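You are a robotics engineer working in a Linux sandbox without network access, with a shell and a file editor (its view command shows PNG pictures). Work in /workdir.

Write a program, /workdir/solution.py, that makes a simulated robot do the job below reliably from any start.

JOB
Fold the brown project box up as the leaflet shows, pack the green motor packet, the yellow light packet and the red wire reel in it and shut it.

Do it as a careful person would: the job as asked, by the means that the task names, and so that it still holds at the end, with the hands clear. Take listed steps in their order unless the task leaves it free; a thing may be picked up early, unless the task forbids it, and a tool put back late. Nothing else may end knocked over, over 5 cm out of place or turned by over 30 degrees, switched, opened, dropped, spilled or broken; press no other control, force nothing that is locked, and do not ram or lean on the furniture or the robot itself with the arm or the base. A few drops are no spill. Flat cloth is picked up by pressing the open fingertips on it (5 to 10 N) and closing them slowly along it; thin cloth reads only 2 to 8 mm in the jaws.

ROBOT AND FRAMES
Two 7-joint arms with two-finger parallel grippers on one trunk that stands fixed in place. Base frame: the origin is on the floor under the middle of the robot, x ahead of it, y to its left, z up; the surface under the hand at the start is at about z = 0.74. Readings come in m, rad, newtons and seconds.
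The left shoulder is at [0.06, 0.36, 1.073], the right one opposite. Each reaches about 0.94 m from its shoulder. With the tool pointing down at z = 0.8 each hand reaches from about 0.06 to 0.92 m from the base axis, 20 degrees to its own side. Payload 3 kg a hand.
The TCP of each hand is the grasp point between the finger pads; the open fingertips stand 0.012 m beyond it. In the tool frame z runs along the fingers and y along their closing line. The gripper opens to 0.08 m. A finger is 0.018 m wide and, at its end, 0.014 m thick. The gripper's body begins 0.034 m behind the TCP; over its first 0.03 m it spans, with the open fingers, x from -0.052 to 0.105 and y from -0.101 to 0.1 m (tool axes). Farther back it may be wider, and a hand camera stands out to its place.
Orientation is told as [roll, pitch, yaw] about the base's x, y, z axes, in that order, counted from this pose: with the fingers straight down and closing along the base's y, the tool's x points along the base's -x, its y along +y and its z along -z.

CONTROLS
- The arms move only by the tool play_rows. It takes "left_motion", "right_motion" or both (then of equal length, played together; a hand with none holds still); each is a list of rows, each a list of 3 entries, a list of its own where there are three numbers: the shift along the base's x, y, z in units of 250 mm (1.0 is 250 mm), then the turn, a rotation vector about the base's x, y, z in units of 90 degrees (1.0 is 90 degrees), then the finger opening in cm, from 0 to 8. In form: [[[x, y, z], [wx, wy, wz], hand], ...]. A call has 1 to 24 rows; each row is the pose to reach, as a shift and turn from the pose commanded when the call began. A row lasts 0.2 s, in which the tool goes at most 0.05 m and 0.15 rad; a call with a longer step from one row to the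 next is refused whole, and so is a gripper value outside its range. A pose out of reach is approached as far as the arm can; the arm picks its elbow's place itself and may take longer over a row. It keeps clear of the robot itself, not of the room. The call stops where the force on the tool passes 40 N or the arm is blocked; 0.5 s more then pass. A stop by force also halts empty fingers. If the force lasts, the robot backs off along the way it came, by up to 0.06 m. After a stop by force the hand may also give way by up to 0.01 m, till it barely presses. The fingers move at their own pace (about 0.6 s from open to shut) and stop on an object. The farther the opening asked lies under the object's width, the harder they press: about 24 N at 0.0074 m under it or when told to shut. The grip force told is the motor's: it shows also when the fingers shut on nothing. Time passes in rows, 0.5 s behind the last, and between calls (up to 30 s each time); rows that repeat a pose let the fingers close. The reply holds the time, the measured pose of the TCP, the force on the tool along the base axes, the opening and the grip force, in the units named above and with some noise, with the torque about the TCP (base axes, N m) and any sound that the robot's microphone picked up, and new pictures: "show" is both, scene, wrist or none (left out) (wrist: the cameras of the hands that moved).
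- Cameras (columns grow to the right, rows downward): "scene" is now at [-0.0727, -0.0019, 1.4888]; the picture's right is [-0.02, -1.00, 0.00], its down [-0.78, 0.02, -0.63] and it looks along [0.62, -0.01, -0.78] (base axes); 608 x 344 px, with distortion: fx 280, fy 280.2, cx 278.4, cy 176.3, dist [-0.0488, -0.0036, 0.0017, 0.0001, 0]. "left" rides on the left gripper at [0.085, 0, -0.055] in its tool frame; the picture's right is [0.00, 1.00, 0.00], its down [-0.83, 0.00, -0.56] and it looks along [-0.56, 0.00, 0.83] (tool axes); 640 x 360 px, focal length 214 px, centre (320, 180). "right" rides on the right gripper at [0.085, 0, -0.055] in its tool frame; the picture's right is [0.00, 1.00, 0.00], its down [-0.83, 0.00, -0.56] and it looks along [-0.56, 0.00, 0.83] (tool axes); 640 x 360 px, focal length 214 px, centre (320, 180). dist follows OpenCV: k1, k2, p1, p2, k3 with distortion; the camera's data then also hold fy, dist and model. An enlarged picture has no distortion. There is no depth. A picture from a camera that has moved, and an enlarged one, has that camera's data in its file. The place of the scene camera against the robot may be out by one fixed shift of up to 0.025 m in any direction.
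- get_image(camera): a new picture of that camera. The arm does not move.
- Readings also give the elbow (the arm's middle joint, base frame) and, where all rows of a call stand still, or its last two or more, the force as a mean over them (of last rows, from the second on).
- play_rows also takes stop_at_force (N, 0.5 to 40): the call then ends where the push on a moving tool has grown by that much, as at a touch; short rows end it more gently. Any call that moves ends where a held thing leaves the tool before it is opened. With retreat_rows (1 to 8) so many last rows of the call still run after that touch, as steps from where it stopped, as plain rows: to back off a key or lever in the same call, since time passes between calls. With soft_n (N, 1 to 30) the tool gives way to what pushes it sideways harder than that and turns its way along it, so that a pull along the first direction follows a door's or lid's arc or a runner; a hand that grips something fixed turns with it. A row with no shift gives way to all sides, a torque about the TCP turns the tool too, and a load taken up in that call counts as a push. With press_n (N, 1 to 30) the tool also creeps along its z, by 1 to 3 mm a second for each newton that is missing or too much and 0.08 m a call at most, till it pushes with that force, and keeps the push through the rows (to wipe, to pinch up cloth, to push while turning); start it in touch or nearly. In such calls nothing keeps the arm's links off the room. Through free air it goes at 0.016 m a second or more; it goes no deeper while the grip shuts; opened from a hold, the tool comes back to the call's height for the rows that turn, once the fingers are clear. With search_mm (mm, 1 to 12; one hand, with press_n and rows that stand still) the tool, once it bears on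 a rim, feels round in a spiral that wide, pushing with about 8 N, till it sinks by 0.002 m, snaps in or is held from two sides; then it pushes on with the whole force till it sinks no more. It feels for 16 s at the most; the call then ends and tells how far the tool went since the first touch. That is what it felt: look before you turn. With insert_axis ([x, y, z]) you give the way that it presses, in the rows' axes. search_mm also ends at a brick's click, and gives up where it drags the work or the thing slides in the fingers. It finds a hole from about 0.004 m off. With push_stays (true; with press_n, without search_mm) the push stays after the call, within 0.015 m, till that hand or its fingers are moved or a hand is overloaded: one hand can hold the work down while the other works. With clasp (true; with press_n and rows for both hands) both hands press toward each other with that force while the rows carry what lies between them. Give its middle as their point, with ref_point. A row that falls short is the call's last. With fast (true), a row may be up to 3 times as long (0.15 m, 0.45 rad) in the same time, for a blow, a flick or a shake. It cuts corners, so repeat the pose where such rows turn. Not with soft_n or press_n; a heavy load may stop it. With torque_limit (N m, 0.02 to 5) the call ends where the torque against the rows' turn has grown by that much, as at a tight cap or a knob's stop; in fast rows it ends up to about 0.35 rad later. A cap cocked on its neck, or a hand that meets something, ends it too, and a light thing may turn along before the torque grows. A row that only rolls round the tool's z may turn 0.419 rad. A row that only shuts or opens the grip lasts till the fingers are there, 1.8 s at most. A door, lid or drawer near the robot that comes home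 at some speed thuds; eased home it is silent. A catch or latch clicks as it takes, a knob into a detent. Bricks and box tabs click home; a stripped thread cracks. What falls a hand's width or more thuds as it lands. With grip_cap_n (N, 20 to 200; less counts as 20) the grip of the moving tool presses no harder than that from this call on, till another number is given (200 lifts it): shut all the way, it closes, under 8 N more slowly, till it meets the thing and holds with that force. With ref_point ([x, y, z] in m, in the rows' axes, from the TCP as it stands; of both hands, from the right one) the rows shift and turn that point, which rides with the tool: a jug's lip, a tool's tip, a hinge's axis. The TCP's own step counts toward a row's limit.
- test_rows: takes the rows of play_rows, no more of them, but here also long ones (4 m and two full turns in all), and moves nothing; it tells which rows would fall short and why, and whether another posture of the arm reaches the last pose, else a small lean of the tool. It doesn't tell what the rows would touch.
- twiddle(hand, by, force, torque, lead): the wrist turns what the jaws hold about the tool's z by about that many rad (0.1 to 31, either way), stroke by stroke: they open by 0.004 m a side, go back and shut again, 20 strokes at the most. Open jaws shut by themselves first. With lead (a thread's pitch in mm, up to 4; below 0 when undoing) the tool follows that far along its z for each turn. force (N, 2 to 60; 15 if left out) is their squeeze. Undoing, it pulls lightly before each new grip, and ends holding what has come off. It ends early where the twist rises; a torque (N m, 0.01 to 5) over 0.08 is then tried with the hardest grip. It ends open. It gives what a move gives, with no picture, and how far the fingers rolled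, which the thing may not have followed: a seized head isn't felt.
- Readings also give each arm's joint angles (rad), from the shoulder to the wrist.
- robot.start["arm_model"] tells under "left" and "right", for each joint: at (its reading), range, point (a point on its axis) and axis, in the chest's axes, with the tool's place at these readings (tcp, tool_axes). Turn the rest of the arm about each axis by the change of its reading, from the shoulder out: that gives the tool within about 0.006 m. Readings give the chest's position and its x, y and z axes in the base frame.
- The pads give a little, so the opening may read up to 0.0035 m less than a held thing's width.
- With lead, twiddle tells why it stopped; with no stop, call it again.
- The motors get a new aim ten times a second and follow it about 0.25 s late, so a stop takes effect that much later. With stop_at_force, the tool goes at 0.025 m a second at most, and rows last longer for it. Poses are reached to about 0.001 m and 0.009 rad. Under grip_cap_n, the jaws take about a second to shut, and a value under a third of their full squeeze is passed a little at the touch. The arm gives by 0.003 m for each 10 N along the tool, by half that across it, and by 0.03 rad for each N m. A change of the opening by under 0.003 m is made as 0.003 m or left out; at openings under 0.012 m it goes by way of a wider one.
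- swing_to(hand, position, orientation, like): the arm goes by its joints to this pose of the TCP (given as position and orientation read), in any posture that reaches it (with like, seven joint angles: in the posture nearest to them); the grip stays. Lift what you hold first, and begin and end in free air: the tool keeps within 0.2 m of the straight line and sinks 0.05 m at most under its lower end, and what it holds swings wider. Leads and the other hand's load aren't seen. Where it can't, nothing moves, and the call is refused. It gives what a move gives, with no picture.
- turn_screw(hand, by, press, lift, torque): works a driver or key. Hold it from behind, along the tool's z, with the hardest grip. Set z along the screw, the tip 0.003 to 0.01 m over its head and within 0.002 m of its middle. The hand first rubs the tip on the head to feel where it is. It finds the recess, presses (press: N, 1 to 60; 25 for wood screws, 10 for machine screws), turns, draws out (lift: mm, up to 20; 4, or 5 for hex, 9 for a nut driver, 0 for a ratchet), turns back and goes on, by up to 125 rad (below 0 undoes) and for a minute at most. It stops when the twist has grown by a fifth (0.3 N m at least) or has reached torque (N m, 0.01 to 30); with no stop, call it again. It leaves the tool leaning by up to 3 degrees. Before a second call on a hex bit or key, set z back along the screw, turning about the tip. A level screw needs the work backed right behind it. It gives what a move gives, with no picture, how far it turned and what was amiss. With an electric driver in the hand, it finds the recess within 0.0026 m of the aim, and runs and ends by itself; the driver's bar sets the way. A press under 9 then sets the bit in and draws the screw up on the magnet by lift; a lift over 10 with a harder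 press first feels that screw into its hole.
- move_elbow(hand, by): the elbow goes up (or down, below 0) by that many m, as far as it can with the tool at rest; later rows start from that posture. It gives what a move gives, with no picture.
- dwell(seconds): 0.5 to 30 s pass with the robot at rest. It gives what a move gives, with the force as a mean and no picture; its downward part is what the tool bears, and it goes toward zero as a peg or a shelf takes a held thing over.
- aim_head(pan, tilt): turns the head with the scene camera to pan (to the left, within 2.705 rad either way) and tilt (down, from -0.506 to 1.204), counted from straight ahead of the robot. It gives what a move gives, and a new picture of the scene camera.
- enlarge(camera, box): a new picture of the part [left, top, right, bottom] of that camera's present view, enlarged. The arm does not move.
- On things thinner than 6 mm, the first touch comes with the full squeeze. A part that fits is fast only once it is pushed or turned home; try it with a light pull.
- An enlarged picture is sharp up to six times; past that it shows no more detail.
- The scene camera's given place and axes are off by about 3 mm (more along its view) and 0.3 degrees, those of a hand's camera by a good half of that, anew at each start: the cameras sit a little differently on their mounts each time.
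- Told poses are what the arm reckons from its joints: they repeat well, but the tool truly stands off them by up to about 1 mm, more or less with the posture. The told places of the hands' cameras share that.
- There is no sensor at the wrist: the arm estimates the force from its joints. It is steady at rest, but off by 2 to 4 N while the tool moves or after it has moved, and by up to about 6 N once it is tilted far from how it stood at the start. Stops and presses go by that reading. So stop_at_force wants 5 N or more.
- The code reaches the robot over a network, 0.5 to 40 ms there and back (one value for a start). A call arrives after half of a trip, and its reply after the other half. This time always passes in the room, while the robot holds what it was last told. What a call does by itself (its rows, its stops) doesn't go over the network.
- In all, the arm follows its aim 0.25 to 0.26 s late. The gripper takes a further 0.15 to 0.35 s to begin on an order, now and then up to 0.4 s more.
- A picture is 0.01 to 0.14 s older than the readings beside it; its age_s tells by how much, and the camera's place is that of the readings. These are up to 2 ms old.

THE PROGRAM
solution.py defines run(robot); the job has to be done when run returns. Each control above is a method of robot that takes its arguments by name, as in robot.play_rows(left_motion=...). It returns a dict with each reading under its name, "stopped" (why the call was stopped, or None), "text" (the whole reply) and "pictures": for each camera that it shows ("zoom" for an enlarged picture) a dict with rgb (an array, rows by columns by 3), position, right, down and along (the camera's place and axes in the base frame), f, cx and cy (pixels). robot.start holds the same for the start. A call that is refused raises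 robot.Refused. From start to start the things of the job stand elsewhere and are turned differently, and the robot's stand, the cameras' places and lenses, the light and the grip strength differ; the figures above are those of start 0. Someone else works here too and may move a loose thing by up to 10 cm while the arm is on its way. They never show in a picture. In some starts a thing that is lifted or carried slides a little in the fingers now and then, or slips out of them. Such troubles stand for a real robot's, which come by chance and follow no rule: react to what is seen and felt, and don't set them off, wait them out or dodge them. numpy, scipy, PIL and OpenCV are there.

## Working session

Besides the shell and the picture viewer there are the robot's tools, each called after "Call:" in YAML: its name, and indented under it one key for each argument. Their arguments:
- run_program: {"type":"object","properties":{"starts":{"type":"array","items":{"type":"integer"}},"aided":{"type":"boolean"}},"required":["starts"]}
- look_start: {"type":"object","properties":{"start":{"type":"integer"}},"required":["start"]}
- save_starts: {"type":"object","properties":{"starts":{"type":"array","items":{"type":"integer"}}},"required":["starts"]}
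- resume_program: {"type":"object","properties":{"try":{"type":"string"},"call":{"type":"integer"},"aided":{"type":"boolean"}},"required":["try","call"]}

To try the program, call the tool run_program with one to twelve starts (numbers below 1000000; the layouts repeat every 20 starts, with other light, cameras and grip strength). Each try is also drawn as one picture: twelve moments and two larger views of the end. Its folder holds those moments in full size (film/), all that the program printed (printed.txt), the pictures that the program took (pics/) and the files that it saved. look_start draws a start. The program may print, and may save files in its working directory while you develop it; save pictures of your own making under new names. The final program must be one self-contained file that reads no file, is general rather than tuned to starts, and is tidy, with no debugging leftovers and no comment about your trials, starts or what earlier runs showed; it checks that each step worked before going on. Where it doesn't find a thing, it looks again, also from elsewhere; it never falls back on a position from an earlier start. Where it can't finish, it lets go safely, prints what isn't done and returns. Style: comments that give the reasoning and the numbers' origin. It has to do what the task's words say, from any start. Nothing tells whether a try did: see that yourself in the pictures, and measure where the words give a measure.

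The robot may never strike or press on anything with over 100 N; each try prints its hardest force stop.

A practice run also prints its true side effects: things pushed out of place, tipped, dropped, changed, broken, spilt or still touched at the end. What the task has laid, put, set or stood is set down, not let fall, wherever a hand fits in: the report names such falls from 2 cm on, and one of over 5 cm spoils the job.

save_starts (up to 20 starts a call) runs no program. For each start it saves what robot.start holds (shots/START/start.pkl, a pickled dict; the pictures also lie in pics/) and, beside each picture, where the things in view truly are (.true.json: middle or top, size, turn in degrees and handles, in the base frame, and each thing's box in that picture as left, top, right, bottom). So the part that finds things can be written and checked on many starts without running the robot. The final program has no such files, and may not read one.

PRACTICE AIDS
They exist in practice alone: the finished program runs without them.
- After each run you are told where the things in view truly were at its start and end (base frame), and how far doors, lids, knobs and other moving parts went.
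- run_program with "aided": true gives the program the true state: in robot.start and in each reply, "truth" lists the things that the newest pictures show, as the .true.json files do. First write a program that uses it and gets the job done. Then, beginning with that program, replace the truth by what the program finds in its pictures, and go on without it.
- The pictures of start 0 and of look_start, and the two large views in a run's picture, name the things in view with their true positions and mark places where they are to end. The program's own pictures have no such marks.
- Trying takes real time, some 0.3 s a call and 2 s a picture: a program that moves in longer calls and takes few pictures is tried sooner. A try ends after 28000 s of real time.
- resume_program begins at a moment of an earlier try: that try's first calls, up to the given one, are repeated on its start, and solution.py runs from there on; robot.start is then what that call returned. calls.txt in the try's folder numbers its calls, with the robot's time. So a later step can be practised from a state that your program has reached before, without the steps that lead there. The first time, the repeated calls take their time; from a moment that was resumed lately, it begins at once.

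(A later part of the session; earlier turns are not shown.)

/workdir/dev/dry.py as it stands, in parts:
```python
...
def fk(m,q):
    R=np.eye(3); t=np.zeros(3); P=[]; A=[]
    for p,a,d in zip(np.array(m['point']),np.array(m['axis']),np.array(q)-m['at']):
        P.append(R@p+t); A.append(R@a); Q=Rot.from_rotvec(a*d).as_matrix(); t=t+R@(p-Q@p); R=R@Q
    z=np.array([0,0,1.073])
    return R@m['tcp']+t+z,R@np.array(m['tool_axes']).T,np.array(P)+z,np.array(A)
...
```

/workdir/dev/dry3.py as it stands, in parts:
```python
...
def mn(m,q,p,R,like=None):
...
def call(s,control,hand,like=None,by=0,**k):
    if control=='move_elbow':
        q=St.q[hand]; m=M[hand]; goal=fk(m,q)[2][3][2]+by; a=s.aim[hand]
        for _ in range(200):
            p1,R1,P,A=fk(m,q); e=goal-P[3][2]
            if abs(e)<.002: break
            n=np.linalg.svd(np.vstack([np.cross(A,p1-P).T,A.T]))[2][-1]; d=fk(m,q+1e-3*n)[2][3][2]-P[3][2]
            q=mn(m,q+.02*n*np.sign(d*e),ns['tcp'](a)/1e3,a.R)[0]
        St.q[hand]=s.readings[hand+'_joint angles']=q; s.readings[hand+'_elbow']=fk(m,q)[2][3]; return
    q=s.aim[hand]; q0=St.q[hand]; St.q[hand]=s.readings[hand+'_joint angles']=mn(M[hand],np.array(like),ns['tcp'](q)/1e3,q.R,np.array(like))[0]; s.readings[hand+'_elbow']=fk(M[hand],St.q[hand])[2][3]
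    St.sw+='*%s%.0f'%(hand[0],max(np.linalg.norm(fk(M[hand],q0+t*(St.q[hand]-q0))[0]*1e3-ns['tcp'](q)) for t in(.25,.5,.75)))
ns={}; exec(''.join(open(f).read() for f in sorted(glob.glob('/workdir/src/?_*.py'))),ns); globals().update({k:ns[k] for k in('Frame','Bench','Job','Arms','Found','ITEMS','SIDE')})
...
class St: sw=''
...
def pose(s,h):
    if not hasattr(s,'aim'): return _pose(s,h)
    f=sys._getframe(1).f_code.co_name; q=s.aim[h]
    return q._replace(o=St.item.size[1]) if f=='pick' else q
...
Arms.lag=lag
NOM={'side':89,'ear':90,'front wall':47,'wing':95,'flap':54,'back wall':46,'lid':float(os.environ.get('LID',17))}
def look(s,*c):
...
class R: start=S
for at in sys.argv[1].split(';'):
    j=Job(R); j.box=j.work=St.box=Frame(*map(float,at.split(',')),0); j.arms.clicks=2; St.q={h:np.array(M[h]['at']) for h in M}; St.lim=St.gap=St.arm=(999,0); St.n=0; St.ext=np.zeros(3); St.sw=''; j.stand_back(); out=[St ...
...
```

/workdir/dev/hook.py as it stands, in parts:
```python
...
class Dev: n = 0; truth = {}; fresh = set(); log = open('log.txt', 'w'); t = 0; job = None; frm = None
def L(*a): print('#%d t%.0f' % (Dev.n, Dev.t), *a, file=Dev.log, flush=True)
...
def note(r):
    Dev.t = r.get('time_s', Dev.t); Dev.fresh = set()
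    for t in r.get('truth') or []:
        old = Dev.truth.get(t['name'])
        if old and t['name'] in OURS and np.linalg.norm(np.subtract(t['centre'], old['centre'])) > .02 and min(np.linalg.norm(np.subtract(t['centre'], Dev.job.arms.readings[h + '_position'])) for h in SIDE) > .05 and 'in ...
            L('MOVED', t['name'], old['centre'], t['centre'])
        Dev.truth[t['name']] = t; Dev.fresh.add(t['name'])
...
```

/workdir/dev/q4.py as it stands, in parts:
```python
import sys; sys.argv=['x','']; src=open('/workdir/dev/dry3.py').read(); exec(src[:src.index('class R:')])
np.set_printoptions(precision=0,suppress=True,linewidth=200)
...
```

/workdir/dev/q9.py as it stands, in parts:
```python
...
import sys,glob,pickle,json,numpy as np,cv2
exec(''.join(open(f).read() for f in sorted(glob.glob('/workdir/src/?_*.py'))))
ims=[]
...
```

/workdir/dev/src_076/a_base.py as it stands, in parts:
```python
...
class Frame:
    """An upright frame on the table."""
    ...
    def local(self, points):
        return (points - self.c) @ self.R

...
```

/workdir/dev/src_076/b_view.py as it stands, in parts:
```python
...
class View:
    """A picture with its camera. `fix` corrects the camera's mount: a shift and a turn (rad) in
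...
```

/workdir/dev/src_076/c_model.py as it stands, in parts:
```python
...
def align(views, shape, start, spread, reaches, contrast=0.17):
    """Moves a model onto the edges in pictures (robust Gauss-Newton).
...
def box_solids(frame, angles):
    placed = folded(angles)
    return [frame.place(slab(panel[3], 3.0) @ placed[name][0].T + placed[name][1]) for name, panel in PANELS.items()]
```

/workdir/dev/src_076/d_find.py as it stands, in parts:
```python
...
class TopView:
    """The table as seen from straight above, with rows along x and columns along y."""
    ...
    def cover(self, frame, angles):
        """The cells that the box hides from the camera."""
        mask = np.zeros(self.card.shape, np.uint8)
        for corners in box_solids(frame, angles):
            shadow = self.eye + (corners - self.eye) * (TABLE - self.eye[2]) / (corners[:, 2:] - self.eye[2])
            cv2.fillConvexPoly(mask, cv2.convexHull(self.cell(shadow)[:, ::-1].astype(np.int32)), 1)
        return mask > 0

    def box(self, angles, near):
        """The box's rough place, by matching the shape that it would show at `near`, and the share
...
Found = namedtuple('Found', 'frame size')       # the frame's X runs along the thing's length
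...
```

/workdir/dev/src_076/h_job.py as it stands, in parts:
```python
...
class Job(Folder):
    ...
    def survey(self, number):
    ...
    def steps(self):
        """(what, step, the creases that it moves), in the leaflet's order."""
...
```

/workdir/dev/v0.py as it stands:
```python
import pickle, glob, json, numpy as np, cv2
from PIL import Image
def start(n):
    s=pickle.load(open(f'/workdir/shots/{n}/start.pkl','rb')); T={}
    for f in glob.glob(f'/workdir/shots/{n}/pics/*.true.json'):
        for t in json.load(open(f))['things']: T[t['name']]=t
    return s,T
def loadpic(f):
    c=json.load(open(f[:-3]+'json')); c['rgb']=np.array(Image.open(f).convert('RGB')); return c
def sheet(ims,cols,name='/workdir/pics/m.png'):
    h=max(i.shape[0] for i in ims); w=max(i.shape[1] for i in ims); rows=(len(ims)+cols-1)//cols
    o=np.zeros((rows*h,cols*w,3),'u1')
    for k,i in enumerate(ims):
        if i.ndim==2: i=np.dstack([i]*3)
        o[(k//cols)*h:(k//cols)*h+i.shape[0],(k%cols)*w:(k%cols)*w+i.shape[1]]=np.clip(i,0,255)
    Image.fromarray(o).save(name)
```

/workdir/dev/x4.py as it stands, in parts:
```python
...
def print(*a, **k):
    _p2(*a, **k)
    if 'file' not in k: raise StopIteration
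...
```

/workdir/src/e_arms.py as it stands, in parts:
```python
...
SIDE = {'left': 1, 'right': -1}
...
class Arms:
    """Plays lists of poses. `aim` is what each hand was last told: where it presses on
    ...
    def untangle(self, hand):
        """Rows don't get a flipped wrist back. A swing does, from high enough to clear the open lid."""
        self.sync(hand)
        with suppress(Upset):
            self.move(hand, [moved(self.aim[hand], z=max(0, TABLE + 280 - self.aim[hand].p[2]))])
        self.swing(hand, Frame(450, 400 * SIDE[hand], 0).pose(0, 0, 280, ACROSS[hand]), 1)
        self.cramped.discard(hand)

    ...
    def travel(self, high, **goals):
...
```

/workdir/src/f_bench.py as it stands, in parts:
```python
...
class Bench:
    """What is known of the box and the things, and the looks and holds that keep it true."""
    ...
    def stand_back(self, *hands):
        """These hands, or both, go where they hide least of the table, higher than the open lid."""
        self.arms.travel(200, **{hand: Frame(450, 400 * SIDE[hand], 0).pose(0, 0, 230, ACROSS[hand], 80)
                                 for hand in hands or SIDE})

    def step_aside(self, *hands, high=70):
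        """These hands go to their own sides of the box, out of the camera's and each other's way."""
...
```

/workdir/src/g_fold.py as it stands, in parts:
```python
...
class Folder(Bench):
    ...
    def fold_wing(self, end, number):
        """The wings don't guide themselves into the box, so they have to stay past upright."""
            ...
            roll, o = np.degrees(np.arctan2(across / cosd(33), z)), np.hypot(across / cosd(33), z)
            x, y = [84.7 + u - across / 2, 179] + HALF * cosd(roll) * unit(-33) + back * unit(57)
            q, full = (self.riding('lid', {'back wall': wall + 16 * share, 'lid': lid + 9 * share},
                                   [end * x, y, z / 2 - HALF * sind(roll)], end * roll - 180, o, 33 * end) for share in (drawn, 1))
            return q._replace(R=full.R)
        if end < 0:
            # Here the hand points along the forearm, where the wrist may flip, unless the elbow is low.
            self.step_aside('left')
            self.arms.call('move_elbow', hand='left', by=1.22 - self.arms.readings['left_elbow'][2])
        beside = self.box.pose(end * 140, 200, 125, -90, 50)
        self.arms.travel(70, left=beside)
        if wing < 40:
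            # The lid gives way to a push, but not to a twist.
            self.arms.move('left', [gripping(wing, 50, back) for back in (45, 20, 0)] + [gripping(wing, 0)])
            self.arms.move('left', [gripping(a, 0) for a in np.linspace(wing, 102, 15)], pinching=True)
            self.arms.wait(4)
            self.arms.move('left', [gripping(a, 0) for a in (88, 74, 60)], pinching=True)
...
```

```bash
cd /workdir && cat > dev/dry4.py <<'EOF'
# dry4.py "x,y[,yaw];..." words [elbow z list]: range of j4, j6 and largest joint step per step
import sys,os; s3=open('/workdir/dev/dry3.py').read(); exec(s3[:s3.index("for at in sys.argv[1]")])
def play(s,ways,**k):
    rows=s.rows(ways); n=len(next(iter(rows.values())))
    for i in range(n):
        for h in rows:
            s.aim[h]=q=rows[h][i]; q0=St.q[h]; St.q[h],mg,j=mn(M[h],q0,ns['tcp'](q)/1e3,q.R); s.readings[h+'_joint angles']=St.q[h]; s.readings[h+'_elbow']=fk(M[h],St.q[h])[2][3]
            St.rec[h].append(np.r_[np.degrees(St.q[h]),np.degrees(abs(St.q[h]-q0)).max(),mg,St.n,i])
            if h==os.environ.get('JV'): print(St.n,i,np.degrees(St.q[h]).round().astype(int),St.box.local(q.p).round(),round(mg))
    St.n+=1; return False
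Arms.play=play
_call=call
def call2(s,control,hand,**k):
    if control=='move_elbow' and St.ez: k['by']=St.ez-s.readings['left_elbow'][2]
    if control=='move_elbow' and St.ez==0: return
    return _call(s,control,hand,**k)
Arms.call=call2
Bench.hold=lambda s,hand,x,y,lean,o=80,top=3: s.arms.travel(62,**{hand:s.box.pose(x,y,top,ns['ACROSS'][hand],o,ly=lean)})
for at in sys.argv[1].split(';'):
  for St.ez in eval(sys.argv[3]) if len(sys.argv)>3 else [None]:
    j=Job(R); j.box=j.work=St.box=Frame(*(list(map(float,at.split(',')))+[0])[:3]); j.arms.clicks=2; St.q={h:np.array(M[h]['at']) for h in M}; St.n=0; St.sw=''; St.rec={h:[] for h in SIDE}; j.stand_back(); j.step_aside(*SIDE); out=[]
    if 'wing' in sys.argv[2] or 'flap' in sys.argv[2]: j.angles.update({'back wall':48,'lid':16})
    for st in list(j.steps())[2:]:
        if not any(w in st[0] for w in sys.argv[2].split(',')): continue
        St.rec={h:[] for h in SIDE}; St.n=0; st[1](0)
        for h in SIDE:
            a=np.array(St.rec[h])
            if len(a)>25: out.append('%s %s j4 %.0f..%.0f j6 %.0f..%.0f d%.0f m%.0f'%(''.join(w[0] for w in st[0].split() if w!='the'),h[0],a[:,3].min(),a[:,3].max(),a[:,5].min(),a[:,5].max(),a[:,7].max(),a[:,8].min()))
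    print(at,St.ez,' | '.join(out),flush=True)
EOF
time python3 dev/dry4.py "465,-40;465,-70;485,-42;500,-40;537,-43;560,-40;591,-40" wing "[0,1.3,1.26,1.22]"
```

```text
465,-40 0 fnw l j4 123..168 j6 3..61 d23 m6 | ffw l j4 85..154 j6 34..90 d9 m20
465,-40 1.3 fnw l j4 142..165 j6 22..55 d11 m9 | ffw l j4 84..152 j6 45..93 d8 m20
465,-40 1.26 fnw l j4 121..165 j6 30..74 d8 m9 | ffw l j4 85..154 j6 34..90 d9 m20
465,-40 1.22 fnw l j4 120..166 j6 34..81 d7 m8 | ffw l j4 85..154 j6 34..90 d9 m20
465,-70 0 fnw l j4 114..163 j6 -33..61 d35 m-99 | ffw l j4 81..153 j6 34..90 d9 m21
465,-70 1.3 fnw l j4 139..161 j6 23..57 d10 m13 | ffw l j4 80..151 j6 45..93 d8 m19
465,-70 1.26 fnw l j4 121..161 j6 32..74 d7 m13 | ffw l j4 81..153 j6 34..90 d9 m21
465,-70 1.22 fnw l j4 120..162 j6 34..81 d7 m12 | ffw l j4 81..153 j6 34..90 d9 m21
485,-42 0 fnw l j4 141..164 j6 -0..45 d23 m10 | ffw l j4 79..151 j6 34..92 d9 m23
485,-42 1.3 fnw l j4 139..162 j6 20..56 d11 m12 | ffw l j4 78..149 j6 45..95 d8 m20
485,-42 1.26 fnw l j4 121..162 j6 30..74 d8 m12 | ffw l j4 79..150 j6 36..93 d8 m24
485,-42 1.22 fnw l j4 120..163 j6 36..81 d7 m11 | ffw l j4 79..150 j6 36..93 d8 m24
500,-40 0 fnw l j4 139..162 j6 3..47 d21 m12 | ffw l j4 74..148 j6 34..94 d8 m26
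500,-40 1.3 fnw l j4 137..160 j6 19..55 d11 m14 | ffw l j4 74..146 j6 45..97 d8 m20
500,-40 1.26 fnw l j4 136..161 j6 28..65 d8 m13 | ffw l j4 73..148 j6 37..100 d8 m15
500,-40 1.22 fnw l j4 120..161 j6 36..80 d7 m13 | ffw l j4 74..148 j6 37..95 d8 m24
537,-43 0 fnw l j4 133..156 j6 10..50 d12 m18 | ffw l j4 58..141 j6 39..100 d8 m23
537,-43 1.3 fnw l j4 132..155 j6 16..54 d10 m19 | ffw l j4 58..140 j6 45..102 d8 m20
537,-43 1.26 fnw l j4 131..156 j6 26..64 d8 m18 | ffw l j4 57..139 j6 56..105 d8 m16
537,-43 1.22 fnw l j4 120..156 j6 34..79 d7 m18 | ffw l j4 58..141 j6 40..100 d8 m22
560,-40 0 fnw l j4 129..153 j6 11..51 d10 m21 | ffw l j4 44..136 j6 42..105 d9 m21
560,-40 1.3 fnw l j4 129..153 j6 14..53 d9 m21 | ffw l j4 44..136 j6 45..106 d9 m20
560,-40 1.26 fnw l j4 127..153 j6 24..63 d7 m21 | ffw l j4 43..135 j6 56..108 d9 m16
560,-40 1.22 fnw l j4 121..153 j6 33..79 d7 m21 | ffw l j4 44..136 j6 42..105 d9 m21
591,-40 0 fnw l j4 124..148 j6 11..51 d8 m26 | ffw l j4 6..130 j6 45..116 d54 m-99
591,-40 1.3 fnw l j4 124..148 j6 10..51 d7 m26 | ffw l j4 6..130 j6 45..116 d54 m-99
591,-40 1.26 fnw l j4 122..148 j6 22..61 d7 m26 | ffw l j4 6..130 j6 45..116 d54 m-99
591,-40 1.22 fnw l j4 121..149 j6 32..78 d7 m25 | ffw l j4 6..130 j6 45..116 d54 m-99
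real	0m17.293s
user	0m15.954s
sys	0m0.213s
```

```bash
cd /workdir && python3 dev/dry4.py "445,-56,-5;465,-40,-5;465,-90,-5;500,-90,-5;540,-40,-5;540,-90,-5;560,0,-5;560,-40,5" "near wing" "[1.31,1.29,1.27]"; JV=left python3 dev/dry4.py "465,-40" "near wing" "[1.29]" | awk 'NR>8' | awk 'NR%3==0' | head -70
```

```text
445,-56,-5 1.31 fnw l j4 142..165 j6 19..54 d11 m9
445,-56,-5 1.29 fnw l j4 142..165 j6 24..60 d9 m9
445,-56,-5 1.27 fnw l j4 121..166 j6 28..74 d9 m8
465,-40,-5 1.31 fnw l j4 141..164 j6 18..54 d11 m10
465,-40,-5 1.29 fnw l j4 141..165 j6 22..59 d10 m9
465,-40,-5 1.27 fnw l j4 121..165 j6 26..75 d9 m9
465,-90,-5 1.31 fnw l j4 135..159 j6 19..56 d10 m15
465,-90,-5 1.29 fnw l j4 135..158 j6 24..60 d9 m16
465,-90,-5 1.27 fnw l j4 134..159 j6 29..65 d8 m15
500,-90,-5 1.31 fnw l j4 131..154 j6 17..55 d9 m20
500,-90,-5 1.29 fnw l j4 130..154 j6 22..59 d8 m20
500,-90,-5 1.27 fnw l j4 130..155 j6 26..64 d7 m19
540,-40,-5 1.31 fnw l j4 131..154 j6 11..51 d10 m20
540,-40,-5 1.29 fnw l j4 130..154 j6 16..56 d9 m20
540,-40,-5 1.27 fnw l j4 130..155 j6 22..61 d8 m19
540,-90,-5 1.31 fnw l j4 125..150 j6 12..52 d8 m24
540,-90,-5 1.29 fnw l j4 124..149 j6 18..57 d8 m25
540,-90,-5 1.27 fnw l j4 124..150 j6 24..62 d7 m24
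560,0,-5 1.31 fnw l j4 131..155 j6 7..49 d10 m19
560,0,-5 1.29 fnw l j4 131..155 j6 13..55 d9 m19
560,0,-5 1.27 fnw l j4 130..155 j6 19..60 d8 m19
560,-40,5 1.31 fnw l j4 130..154 j6 12..52 d10 m20
560,-40,5 1.29 fnw l j4 129..153 j6 18..56 d9 m21
560,-40,5 1.27 fnw l j4 128..153 j6 24..61 d8 m21
0 10 [  4 -15  -6 148  -2  46 -60] [ 17. 414. 235.] 26
0 13 [  5 -18  -9 152  -4  46 -79] [ -2. 430. 232.] 22
0 16 [  6 -20 -12 154  -6  46 -92] [-15. 440. 230.] 20
1 2 [  8 -15 -10 157  -4  38 -88] [-17. 405. 187.] 17
1 5 [ 13  -3  -6 158  -1  25 -82] [-19. 352. 122.] 16
2 0 [ 14   1  -4 158   0  21 -80] [-20. 334. 100.] 16
2 3 [ 10   0  -8 144   0  36 -88] [ 58. 387. 170.] 30
2 6 [  7   4 -11 126   1  50 -95] [135. 440. 240.] 48
3 1 [-86  34  88 130 -42  57 -63] [109. 422. 217.] 44
3 4 [-89  31  88 146 -47  44 -52] [ 32. 369. 147.] 28
3 7 [-82  27  82 154 -53  34 -43] [-20. 334. 100.] 20
1 2 [-82  27  82 154 -53  34 -43] [-20. 334. 100.] 20
2 0 [-85  45  84 152 -69  49 -33] [-20. 334. 100.] 22
2 3 [-84  44  92 159 -68  48 -22] [-80. 267. 112.] 15
2 6 [-77  42 100 163 -64  48 -10] [-140.  200.  125.] 11
3 1 [-76  41 100 164 -72  45 -15] [-137.  189.  125.] 10
3 4 [-74  40  99 165 -85  40 -23] [-133.  173.  126.] 9
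3 7 [ -72   38   96  165 -100   34  -30] [-129.  158.  126.] 9
3 10 [ -69   38   90  163 -116   28  -37] [-125.  142.  127.] 11
3 13 [ -57   42   79  158 -131   27  -39] [-113.  121.  106.] 16
4 0 [ -52   45   74  155 -133   29  -38] [-106.  113.   90.] 19
4 3 [ -50   45   77  155 -116   36  -29] [-104.  106.   93.] 19
4 6 [-48  47  79 152 -99  41 -21] [-100.   99.   96.] 22
4 9 [-46  49  80 148 -85  46 -11] [-94.  95.  98.] 26
4 12 [-44  51  79 144 -73  50  -1] [-86.  94.  99.] 30
5 0 [-44  52  79 143 -70  50   2] [-83.  94.  99.] 31
5 3 [-45  50  80 147 -81  48  -8] [-91.  94.  99.] 27
6 0 [-46  48  80 149 -89  45 -14] [-95.  96.  98.] 25
6 3 [-49  47  84 151 -86  46 -15] [-98.  98. 112.] 23
7 1 [-55  46  92 153 -80  50 -31] [-106.  107.  139.] 21
7 4 [-54  45  94 154 -82  54 -48] [-109.  117.  136.] 20
7 7 [-55  43  95 156 -86  56 -64] [-113.  126.  133.] 18
7 10 [-56  41  97 158 -91  57 -80] [-116.  135.  130.] 16
7 13 [-58  39  98 161 -98  56 -95] [-119.  145.  127.] 13
7 16 [ -62   38   99  164 -106   53 -110] [-122.  154.  124.] 10
7 19 [ -43   35   85  155 -106   52 -107] [-98. 111. 106.] 19
8 0 [ -34   36   82  149 -101   55 -109] [-86.  68. 117.] 25
8 3 [ -33   38   81  148 -102   55 -102] [-79.  65. 117.] 26
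8 6 [ -33   39   80  147 -102   56  -92] [-75.  63. 116.] 27
8 9 [ -33   40   80  147 -103   57  -84] [-72.  64. 116.] 27
8 12 [ -34   40   80  147 -103   57  -75] [-71.  66. 115.] 27
8 15 [ -35   41   81  147 -104   57  -70] [-71.  70. 115.] 27
8 18 [ -36   42   82  148 -104   58  -57] [-71.  72. 115.] 26
8 21 [ -36   42   82  148 -104   58  -57] [-71.  72. 115.] 26
9 2 [ -35   40   81  148 -103   56  -78] [-70.  72. 115.] 26
9 5 [ -33   39   80  147 -102   56  -92] [-74.  65. 116.] 27
9 8 [ -33   36   82  149 -101   55 -108] [-88.  67. 117.] 25
9 11 [ -44   35   82  156 -110   51 -105] [-88. 129.  95.] 18
9 14 [ -62   33  100  163 -102   51 -103] [-114.  155.  125.] 11
9 17 [-60  34 100 162 -92  55 -88] [-118.  162.  125.] 12
9 20 [-60  35 100 160 -84  57 -73] [-122.  169.  125.] 14
9 23 [-61  37 100 159 -77  58 -58] [-126.  176.  125.] 15
9 26 [-64  38 100 159 -71  57 -44] [-130.  184.  125.] 15
9 29 [-69  40 100 160 -67  54 -29] [-135.  191.  125.] 14
9 32 [-75  42 100 162 -64  49 -15] [-139.  198.  125.] 12
10 1 [-80  43  97 162 -65  48 -14] [-120.  222.  121.] 12
10 4 [-85  44  90 157 -68  48 -26] [-60. 289. 108.] 17
10 7 [-85  45  84 152 -69  49 -34] [-20. 334. 100.] 22
```

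```bash
cd /workdir && cat > dev/x6.py <<'EOF'

def run(robot):
    j = Dev.job = Job(robot); note(j.arms.readings); a = j.arms; Dev.truth = {}
    j.hold_front = lambda *x: None; a.wait = lambda s: None; j.look = lambda *x: None
    c0 = a.call
    def c(control, **k):
        if control == 'move_elbow': k['by'] = EZ - a.readings['left_elbow'][2]
        return c0(control, **k)
    a.call = c
    j.stand_back()
    for x, y, EZ in ((465, -40, 1.30), (445, -40, 1.30), (465, -40, 1.28), (485, -40, 1.28), (465, -40, 1.26)):
        j.box = Frame(x, y, 0); j.angles = {'back wall': 48, 'lid': 16}; L('PLACE', x, y, EZ)
        try: j.step_aside('left'); j.fold_wing(-1, 0); L('OK')
        except Upset as u: L('FAIL', u); a.untangle('left')
EOF
dev/build v=2 extra=x6.py
```

```text
1571 lines
```

Call:
run_program:
  starts: [5]

```text
start 5: the program ran to its end; ended at 245 s after 103 calls; force stops 0; side effects: none; picture: runs/079_start5/film.png
truly, at the start (base frame, m): brown project box middle [0.471, -0.004, 0.741], turned 55.0 degrees; green motor packet middle [0.495, 0.273, 0.75], turned 129.0 degrees; brown project box inside top [0.469, -0.003, 0.743], turned 55.0 degrees; yellow light packet middle [0.59, 0.26, 0.749], turned 142.0 degrees; red wire reel middle [0.337, -0.161, 0.75], turned -162.0 degrees; brown project box inner wall middle [0.575, -0.078, 0.741], turned to -0.0 degrees (shut 90.0, open 0.0); brown project box wall top middle [0.555, -0.064, 0.741], turned to -0.0 degrees (shut 90.0, open 0.0); brown project box front wall middle [0.534, -0.05, 0.741], turned to -0.0 degrees (shut 90.0, open 0.0); brown project box left front ear middle [0.472, -0.141, 0.741], turned to -0.0 degrees (shut 90.0, open 0.0); brown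 project box right front ear middle [0.6, 0.039, 0.741], turned to -0.0 degrees (shut 90.0, open 0.0); box leaflet middle [0.815, 0.159, 0.873], turned -87.0 degrees; brown project box left side middle [0.407, -0.095, 0.741], turned to 0.0 degrees (shut 90.0, open 0.0); brown project box right back ear middle [0.471, 0.131, 0.741], turned to 0.0 degrees (shut 90.0, open 0.0); brown project box right side middle [0.535, 0.086, 0.741], turned to 0.0 degrees (shut 90.0, open 0.0); brown project box right lid wing middle [0.403, 0.166, 0.741], turned to 0.0 degrees (shut 90.0, open 0.0); deck spacer middle [0.486, 0.62, 0.766], turned 90.0 degrees
truly, at the end (base frame, m): brown project box middle [0.471, -0.004, 0.741], turned 55.0 degrees; green motor packet middle [0.495, 0.273, 0.75], turned 129.0 degrees; brown project box inside top [0.469, -0.003, 0.743], turned 55.0 degrees; yellow light packet middle [0.59, 0.26, 0.749], turned 142.0 degrees; red wire reel middle [0.337, -0.161, 0.75], turned -162.0 degrees; brown project box right lid wing middle [0.403, 0.166, 0.741], turned to 0.0 degrees (shut 90.0, open 0.0); brown project box right back ear middle [0.471, 0.131, 0.741], turned to 0.0 degrees (shut 90.0, open 0.0); brown project box right side middle [0.535, 0.086, 0.741], turned to 0.0 degrees (shut 90.0, open 0.0); brown project box lid flap middle [0.291, 0.123, 0.741], turned to 0.0 degrees (shut 90.0, open 0.0); brown project box lid middle [0.347, 0.083, 0.741], turned to -0.0 degrees (shut 90.0, open 0.0); brown project box back wall middle [0.407, 0.041, 0.741], turned to -0.0 degrees (shut 90.0, open 0.0); brown project box right front ear middle [0.6, 0.039, 0.741], turned to -0.0 degrees (shut 90.0, open 0.0); deck spacer middle [0.486, 0.62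, 0.766], turned 90.0 degrees; brass thumb nut middle [0.426, 0.62, 0.754], turned 90.0 degrees; brown project box left lid wing middle [0.287, 0.003, 0.741], turned to 0.0 degrees (shut 90.0, open 0.0); brown project box left front ear middle [0.472, -0.141, 0.741], turned to -0.0 degrees (shut 90.0, open 0.0)
truly, parts that move: brown project box inner wall turns from 90 (shut) to 0 (open) degrees: -0 at the start, -0 to -0 on the way, -0 at the end; brown project box wall top turns from 90 (shut) to 0 (open) degrees: -0 at the start, -0 to -0 on the way, -0 at the end; brown project box front wall turns from 90 (shut) to 0 (open) degrees: -0 at the start, -0 to -0 on the way, -0 at the end; brown project box left front ear turns from 90 (shut) to 0 (open) degrees: -0 at the start, -0 to -0 on the way, -0 at the end; brown project box right front ear turns from 90 (shut) to 0 (open) degrees: -0 at the start, -0 to -0 on the way, -0 at the end; brown project box left side turns from 90 (shut) to 0 (open) degrees: 0 at the start, 0 to 0 on the way, 0 at the end; brown project box right back ear turns from 90 (shut) to 0 (open) degrees: 0 at the start, 0 to 0 on the way, 0 at the end; brown project box right side turns from 90 (shut) to 0 (open) degrees: 0 at the start, 0 to 0 on the way, 0 at the end
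```

```bash
cd /workdir && grep -E 'PLACE|OK|FAIL|TEXT|SHORT' runs/079_start5/log.txt | cut -c1-230; grep -E ' l\[' runs/079_start5/log.txt | sed 's/.* l\[/l[/; s/ r\[.*//' | head -30 | paste - - -
```

```text
#1 t4 PLACE 465 -40 1.3
#32 t72 OK
#32 t72 PLACE 445 -40 1.3
#57 t128 OK
#57 t128 PLACE 465 -40 1.28
#76 t179 OK
#76 t179 PLACE 485 -40 1.28
#81 t190 TEXT left hand out of reach, approached as far as the arm can: row 11 (row 11: joint 3, 5 at its end (1 is at the shoulder); short by 0.002 m and 0.052 rad)
#81 t190 SHORT l -127,144,128 o50 F0,2,1 r -35,-360,230 o80 F2,1,1 lag ['-21,31,38'] l[-124,-2,161,147,-164,-4,43] e133,300,1386 r[3,-20,-9,154,-4,46,-93] e30,-375,1398
#82 t190 FAIL the left hand fell short of its aim
#84 t194 PLACE 465 -40 1.26
#103 t245 OK
l[3,-20,-9,154,-4,46,-93] e29,374,1398	l[10,1,-1,158,0,21,-81] e147,345,1388	l[3,4,-7,125,1,50,-95] e166,365,1382
l[-78,14,81,156,-35,26,-55] e158,433,1376	l[-78,14,81,156,-35,26,-55] e158,433,1376	l[-82,24,81,124,-29,56,-74] e161,487,1356
l[-78,12,81,157,-30,24,-59] e156,418,1380	l[-77,40,101,163,-62,45,-11] e180,527,1326	l[-38,26,67,151,-145,16,-12] e239,403,1343
l[-34,29,69,145,-41,32,-10] e251,398,1336	l[-30,19,64,151,-69,18,-21] e215,364,1360	l[-59,18,96,156,-56,22,-31] e176,395,1376
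l[-65,-12,112,150,-78,13,-109] e87,238,1375	l[-62,-24,106,149,-66,1,-63] e58,190,1352	l[27,-9,15,164,-42,26,-79] e78,327,1397
l[31,-13,7,168,4,25,-55] e63,346,1399	l[17,1,-8,158,0,21,-80] e147,344,1387	l[10,4,-14,126,1,50,-95] e166,362,1382
l[-78,14,81,156,-35,25,-56] e158,432,1376	l[-86,14,88,159,-35,25,-55] e148,432,1379	l[-82,25,82,124,-30,56,-73] e161,491,1355
l[-87,12,90,159,-32,24,-57] e146,422,1382	l[-87,12,90,159,-32,24,-58] e146,422,1382	l[-81,23,80,124,-28,55,-74] e161,481,1359
l[-87,11,91,160,-28,23,-60] e145,413,1384	l[-83,34,108,167,-56,40,-12] e157,506,1349	l[-35,21,67,152,-149,15,-1] e221,379,1357
l[-34,24,70,148,-35,29,-12] e232,381,1350	l[-25,13,62,154,-64,14,-22] e191,342,1372	l[-66,17,104,158,-55,21,-30] e162,391,1382
```

```bash
cd /workdir && sed -n '/465 -40 1.28/,$p' runs/079_start5/log.txt | grep -E ' l\[|PLACE' | sed 's/ r -\?[0-9].* l\[/ l[/; s/ r\[.*//; s/ F[-0-9,]*//' | cut -c1-100 | paste - - | head -40
```

```text
#57 t128 PLACE 465 -40 1.28	#58 t130     l -20,334,100 o80 l[-80,19,81,155,-42,28,-50] e161,458,1368
#59 t131     l -20,334,100 o80 l[-80,19,81,155,-42,28,-50] e161,458,1368	#61 t135     l -140,200,125 o50 l[-76,45,99,163,-66,50,-8] e191,547,1307
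#62 t140     l -106,113,89 o0 l[-37,26,66,151,-145,16,-11] e239,402,1343	#63 t144     l -81,93,98 o0 l[-34,29,69,145,-41,32,-10] e250,396,1336
#64 t146     l -96,96,98 o0 l[-31,19,65,151,-69,19,-21] e217,366,1360	#65 t148     l -104,102,141 o26 l[-59,18,96,155,-56,23,-31] e176,395,1376
#66 t153     l -98,68,117 o61 l[-65,-13,113,150,-79,13,-109] e86,237,1374	#67 t158     l -70,72,115 o12 l[-62,-24,106,149,-67,1,-63] e59,190,1352
#68 t165     l -126,176,124 o50 l[27,-9,15,164,-43,26,-78] e78,326,1397	#69 t167     l -140,200,125 o50 l[31,-13,7,169,4,24,-56] e63,346,1399
#70 t169     l -20,335,99 o80 l[18,1,-8,158,1,21,-81] e147,344,1387	#71 t172     l 135,440,240 o80 l[10,4,-14,126,1,50,-95] e166,362,1382
#76 t179     l -20,334,100 o80 l[-78,15,81,156,-35,26,-56] e158,434,1376	#76 t179 PLACE 485 -40 1.28
#77 t181     l -20,335,100 o80 l[-71,17,73,152,-36,28,-55] e172,441,1369	#78 t182     l -20,335,100 o80 l[-71,17,73,153,-36,28,-55] e172,441,1369
#80 t186     l -140,200,125 o50 l[-74,43,97,160,-64,48,-11] e194,537,1313	#81 t190     l -127,144,128 o50 l[-124,-2,161,147,-164,-4,43] e133,300,1386
#81 t190 SHORT l -127,144,128 o50 l[-124,-2,161,147,-164,-4,43] e133,300,1386	#83 t192     l -127,143,279 o0 l[-107,44,140,166,-55,31,-79] e62,541,1345
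#84 t194 PLACE 465 -40 1.26	#85 t196     l -21,334,100 o80 l[-85,41,84,152,-67,45,-35] e162,566,1305
#86 t197     l -21,334,100 o80 l[-85,41,84,152,-67,45,-35] e162,566,1305	#88 t200     l -140,200,125 o50 l[-76,47,98,163,-67,51,-8] e194,554,1299
#89 t206     l -106,113,89 o0 l[-38,27,67,151,-145,16,-12] e240,405,1341	#90 t209     l -80,94,98 o0 l[-35,29,69,145,-41,33,-10] e251,398,1335
#91 t211     l -95,96,98 o0 l[-32,20,66,151,-69,19,-21] e219,369,1358	#92 t213     l -104,101,141 o26 l[-59,19,96,155,-57,23,-31] e178,398,1375
#93 t218     l -98,68,117 o61 l[-65,-12,113,150,-79,13,-108] e88,238,1375	#94 t223     l -71,72,115 o12 l[-62,-23,106,149,-67,2,-63] e60,193,1354
#95 t230     l -126,177,124 o50 l[27,-9,15,164,-42,27,-79] e78,327,1397	#96 t233     l -140,200,125 o50 l[31,-13,7,169,4,24,-55] e62,347,1399
#97 t235     l -20,334,100 o80 l[18,1,-8,158,1,21,-81] e146,344,1388	#98 t237     l 135,440,240 o80 l[10,4,-14,126,2,50,-95] e166,362,1382
#103 t245     l -20,334,100 o80 l[-79,14,81,156,-35,26,-56] e158,433,1376	
```

```bash
cd /workdir && grep -n 'move_elbow' runs/079_start5/calls.txt | cut -c1-200; head -c 1200 dev/v4.py; echo; grep -l 'room(' dev/*.py; ls runs/077_start5 | head -30 | tr '\n' ' '; ls shots | tr '\n' ' '
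```

```text
16:16 25.8 s move_elbow
47:47 93.3 s move_elbow
60:60 132.6 s move_elbow
79:79 183.9 s move_elbow
87:87 198.4 s move_elbow
exec(open('/workdir/dev/v0.py').read())
import time
for f in('a_base','b_view','c_model','d_find'): exec(open(f'/workdir/src/{f}.py').read())
np.set_printoptions(precision=1,suppress=True,linewidth=200)
TH=np.array([.115,.153])
v=View(loadpic('/workdir/runs/025_start0/pics/025_zoom.png'),np.zeros(6))
x,ok=align([(v,v.brown,lambda x:np.r_[x[3]*v.axes[:,2],0,0,0])],lambda x:box_solids(Frame(*x[:3]),{}),[529,-45,0,0],[30,30,10,20],[25,15,8,4,3]); print(x,ok); fix=v.fix
TR={'near side':90,'far side':90,'near front ear':90,'far front ear':90,'front wall':90,'wall top':88,'inner wall':91}
T2={**TR,'near back ear':90,'far back ear':90}
for f,A in [('036_start0/pics/081',{'near side':75,'far side':76,'near front ear':96,'far front ear':96,'front wall':47,'wall top':9,'near back ear':-10,'far back ear':-10}),('048_start0/pics/143',T2),('048_start0/pics/156',{**T2,'near wing':79}),
  ('051_start0/pics/216',{**T2,'near wing':79,'far wing':75,'back wall':46,'lid':17,'flap':96}),('053_start0/pics/189',{**T2,'near wing':93,'far wing':97}),('059_start0/pics/232',{**T2,'near wing':93,'far wing':97,'back wall':87,'lid':96,'flap':83})]:
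    v=View(loadpic('runs/%s_zoom.png'%f),fix); B=BoxView(v,TH);
dev/v3.py
calls.txt film film.png log.txt look_053.pkl look_055.pkl look_073.pkl look_075.pkl look_077.pkl look_091.pkl look_105.pkl look_118.pkl look_131.pkl look_134.pkl look_136.pkl look_147.pkl look_150.pkl look_152.pkl look_163.pkl look_165.pkl look_178.pkl look_191.pkl look_235.pkl look_240.pkl look_242.pkl look_252.pkl look_267.pkl look_269.pkl look_271.pkl look_286.pkl 0 1 10 11 12 13 14 15 16 17 18 19 2 3 4 5 6 7 8 9 
```

```bash
cd /workdir && cat dev/v0.py; cat dev/v3.py | head -40; ls runs/077_start5/state*
```

```text
import pickle, glob, json, numpy as np, cv2
from PIL import Image
def start(n):
    s=pickle.load(open(f'/workdir/shots/{n}/start.pkl','rb')); T={}
    for f in glob.glob(f'/workdir/shots/{n}/pics/*.true.json'):
        for t in json.load(open(f))['things']: T[t['name']]=t
    return s,T
def loadpic(f):
    c=json.load(open(f[:-3]+'json')); c['rgb']=np.array(Image.open(f).convert('RGB')); return c
def sheet(ims,cols,name='/workdir/pics/m.png'):
    h=max(i.shape[0] for i in ims); w=max(i.shape[1] for i in ims); rows=(len(ims)+cols-1)//cols
    o=np.zeros((rows*h,cols*w,3),'u1')
    for k,i in enumerate(ims):
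        if i.ndim==2: i=np.dstack([i]*3)
        o[(k//cols)*h:(k//cols)*h+i.shape[0],(k%cols)*w:(k%cols)*w+i.shape[1]]=np.clip(i,0,255)
    Image.fromarray(o).save(name)
exec(open('/workdir/dev/v0.py').read())
import time
for f in('a_base','b_view','c_model','d_find'): exec(open(f'/workdir/src/{f}.py').read())
np.set_printoptions(precision=1,suppress=True,linewidth=200)
ims=[]
for n in range(20):
    s,T=start(n); v=View(s['pictures']['scene'],np.zeros(6)); t=time.time()
    top=TopView(v); F,sc=top.blank()
    x,ok=align([(v,v.brown,lambda x:np.r_[x[3]*v.axes[:,2],0,0,0])],lambda x:box_solids(Frame(*x[:3]),{}),[*F.c[:2],F.yaw,0],[30,30,10,15],[15,10,8],.12)
    b=T['brown project box']; e=x[:2]-np.array(b['centre'][:2])*1e3; F=Frame(*x[:3])
    out='%2d %.2f %.2f e%s z%.0f yaw %.1f'%(n,sc,ok.mean(),e,x[3],wrap(x[2]-b['yaw'])); sp=[]
    for it in ITEMS:
        f=find_item(v,it,F.point(0,44),480); t=T[it.name]
        if f is None: out+=' | none'; continue
        sp.append(f.frame.c); out+=' | %s %.0f %d'%(f.frame.c[:2]-np.array(t['centre'][:2])*1e3-e,wrap(2*(f.frame.yaw-t['yaw']))/2*(it.size[0]>50),f.size[2])
    top=TopView(v); r=top.room(F,sp); m=F.point(0,44); c=top.cell(m); col=np.flatnonzero(r[:,c[1]]>0)
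    print(out,'| table x %.0f..%.0f'%(120+4*col[0]-e[0],120+4*col[-1]-e[0]),'mid %.0f'%(m[0]-e[0]-120-4*col[0]+e[0]))
    im=np.dstack([(r>0)*60+r*.7,top.bare*120,top.cover(F)*200])[::-1,::-1]; ims.append(im)
sheet(ims,5)
runs/077_start5/state_000_find_the_blank_and_the_things.b64
runs/077_start5/state_021_clear_the_table_round_the_blank.b64
runs/077_start5/state_052_turn_the_blank.b64
runs/077_start5/state_073_fold_the_far_side.b64
runs/077_start5/state_091_fold_the_near_side.b64
runs/077_start5/state_105_fold_the_near_front_ear.b64
runs/077_start5/state_118_fold_the_far_front_ear.b64
runs/077_start5/state_131_raise_the_front_wall.b64
runs/077_start5/state_147_lock_the_front_wall.b64
runs/077_start5/state_161_fold_the_near_back_ear.b64
runs/077_start5/state_178_fold_the_far_back_ear.b64
runs/077_start5/state_191_bring_the_things_round_to_the_front.b64
runs/077_start5/state_238_raise_the_back_wall.b64
runs/077_start5/state_252_fold_the_near_wing.b64
runs/077_start5/state_351_fold_the_far_wing.b64
runs/077_start5/state_368_fold_the_flap.b64
runs/077_start5/state_382_pack_the_green_motor_packet.b64
runs/077_start5/state_417_pack_the_yellow_light_packet.b64
runs/077_start5/state_451_pack_the_red_wire_reel.b64
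runs/077_start5/state_485_see_that_all_is_packed.b64
runs/077_start5/state_488_shut_the_box.b64
```

```bash
cd /workdir && cat > dev/v5.py <<'EOF'
# offline survey on the 20 saved starts: edge, work place, room
exec(open('/workdir/dev/v0.py').read())
exec(''.join(open(f).read() for f in sorted(glob.glob('/workdir/src/?_*.py'))))
ims=[]
for n in range(20):
    s,T=start(n); v=View(s['pictures']['scene'],np.zeros(6))
    class R: start=s
    j=Job(R); b=T['brown project box']; top=TopView(v); F,_=top.box({},np.array([550,0,740.]))
    x,ok=align([(v,v.brown,lambda x:np.r_[x[3]*v.axes[:,2],0,0,0])],lambda x:box_solids(Frame(*x[:3]),{}),[*F.c[:2],F.yaw,0],[30,30,10,15],[15,10,8],.12)
    j.box=Frame(*x[:3]); e=x[:2]-np.array(b['centre'][:2])*1e3
    j.find_box=j.calibrate=lambda:0; j.picture=lambda c:v; j.spot=lambda it:Found(Frame(*(np.array(T[it.name]['centre'][:2])*1e3+e),0),it.size)
    j.survey(0); lf=T['box leaflet']
    print(n,'edge',j.edge,'work',j.work.c[:2],'box',j.box.c[:2].round(),round(j.box.yaw),'e',e.round(),'leaflet',(np.array(lf['centre'][:2])*1e3).round(),lf['yaw'])
    im=np.clip(np.dstack([(j.room>0)*60+j.room*.7,j.top.bare*120,j.top.cover(j.work,{})*200]),0,255)[::-1,::-1].astype('u1').copy(); cv2.putText(im,str(n),(5,20),0,.7,(255,255,255),2); ims.append(im)
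sheet(ims,5)
EOF
python3 dev/v5.py
```

```text
Traceback (most recent call last):
  File "/workdir/dev/v5.py", line 12, in <module>
    j.survey(0); lf=T['box leaflet']
                    ~^^^^^^^^^^^^^^^
KeyError: 'box leaflet'
```

View /workdir/pics/m.png

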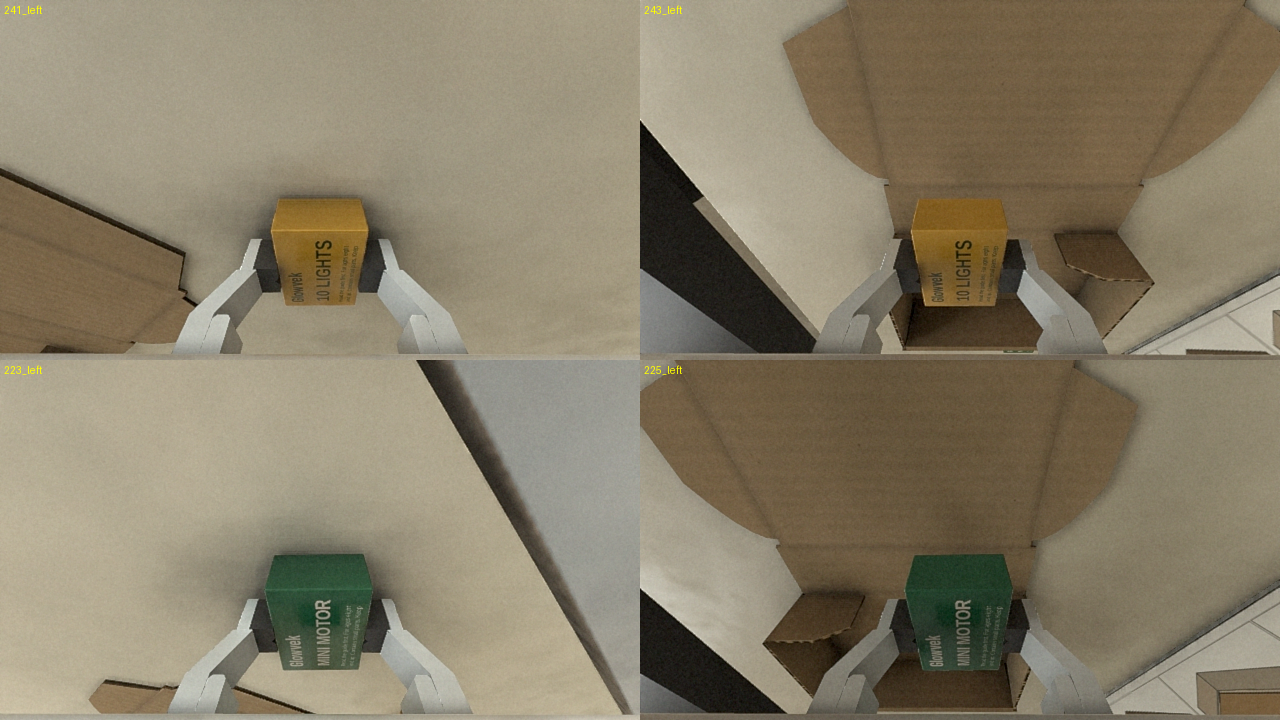

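```bash
cd /workdir && sed -i "s/lf=T\['box leaflet'\]/lf=T.get('box leaflet',dict(centre=[0,0],yaw=0))/" dev/v5.py && python3 dev/v5.py
```

```text
0 edge 364.0 work [516. -40.] box [527.   4.] -74 e [-14.   3.] leaflet [0. 0.] 0
1 edge 368.0 work [520. -40.] box [612.  40.] 94 e [-11.  -2.] leaflet [0. 0.] 0
2 edge 304.0 work [484. -20.] box [488. -49.] -107 e [20.  3.] leaflet [ 844. -166.] -88.0
3 edge 344.0 work [500. -60.] box [552. -40.] -95 e [16. -1.] leaflet [0. 0.] 0
4 edge 436.0 work [588. -20.] box [638.  87.] -118 e [ 6. 15.] leaflet [0. 0.] 0
5 edge 276.0 work [440. -88.] box [463.  -4.] 55 e [-8.  0.] leaflet [815. 159.] -87.0
6 edge 284.0 work [488. -24.] box [410. -34.] -77 e [ 1. 14.] leaflet [ 839. -120.] -104.0
7 edge 280.0 work [496. -48.] box [415.  31.] -104 e [-5. 17.] leaflet [0. 0.] 0
8 edge 276.0 work [500. -40.] box [602. -65.] 90 e [ -3. -11.] leaflet [0. 0.] 0
9 edge 376.0 work [ 528. -140.] box [616.  -9.] 49 e [-7. -4.] leaflet [914. -88.] -87.0
10 edge 288.0 work [444. -56.] box [456. -28.] 62 e [ 5. 17.] leaflet [ 784. -189.] -100.0
11 edge 272.0 work [472. -68.] box [500.  44.] 112 e [ -7. -12.] leaflet [0. 0.] 0
12 edge 296.0 work [484. -40.] box [463.  96.] -84 e [ 12. -14.] leaflet [832. -59.] -91.0
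13 edge 392.0 work [544. -40.] box [632. -77.] -113 e [14. -4.] leaflet [0. 0.] 0
14 edge 372.0 work [524. -40.] box [ 580. -128.] -59 e [ -7. -17.] leaflet [0. 0.] 0
15 edge 300.0 work [468. -64.] box [474.  17.] -110 e [16.  8.] leaflet [0. 0.] 0
16 edge 236.0 work [488. -56.] box [427. -36.] -81 e [-1. 16.] leaflet [0. 0.] 0
17 edge 332.0 work [500. -40.] box [503.  27.] -57 e [  2. -14.] leaflet [0. 0.] 0
18 edge 332.0 work [500. -40.] box [ 493. -162.] -65 e [ 1. 22.] leaflet [0. 0.] 0
19 edge 292.0 work [444. -56.] box [488.  87.] 110 e [10.  3.] leaflet [781.  15.] -104.0
```

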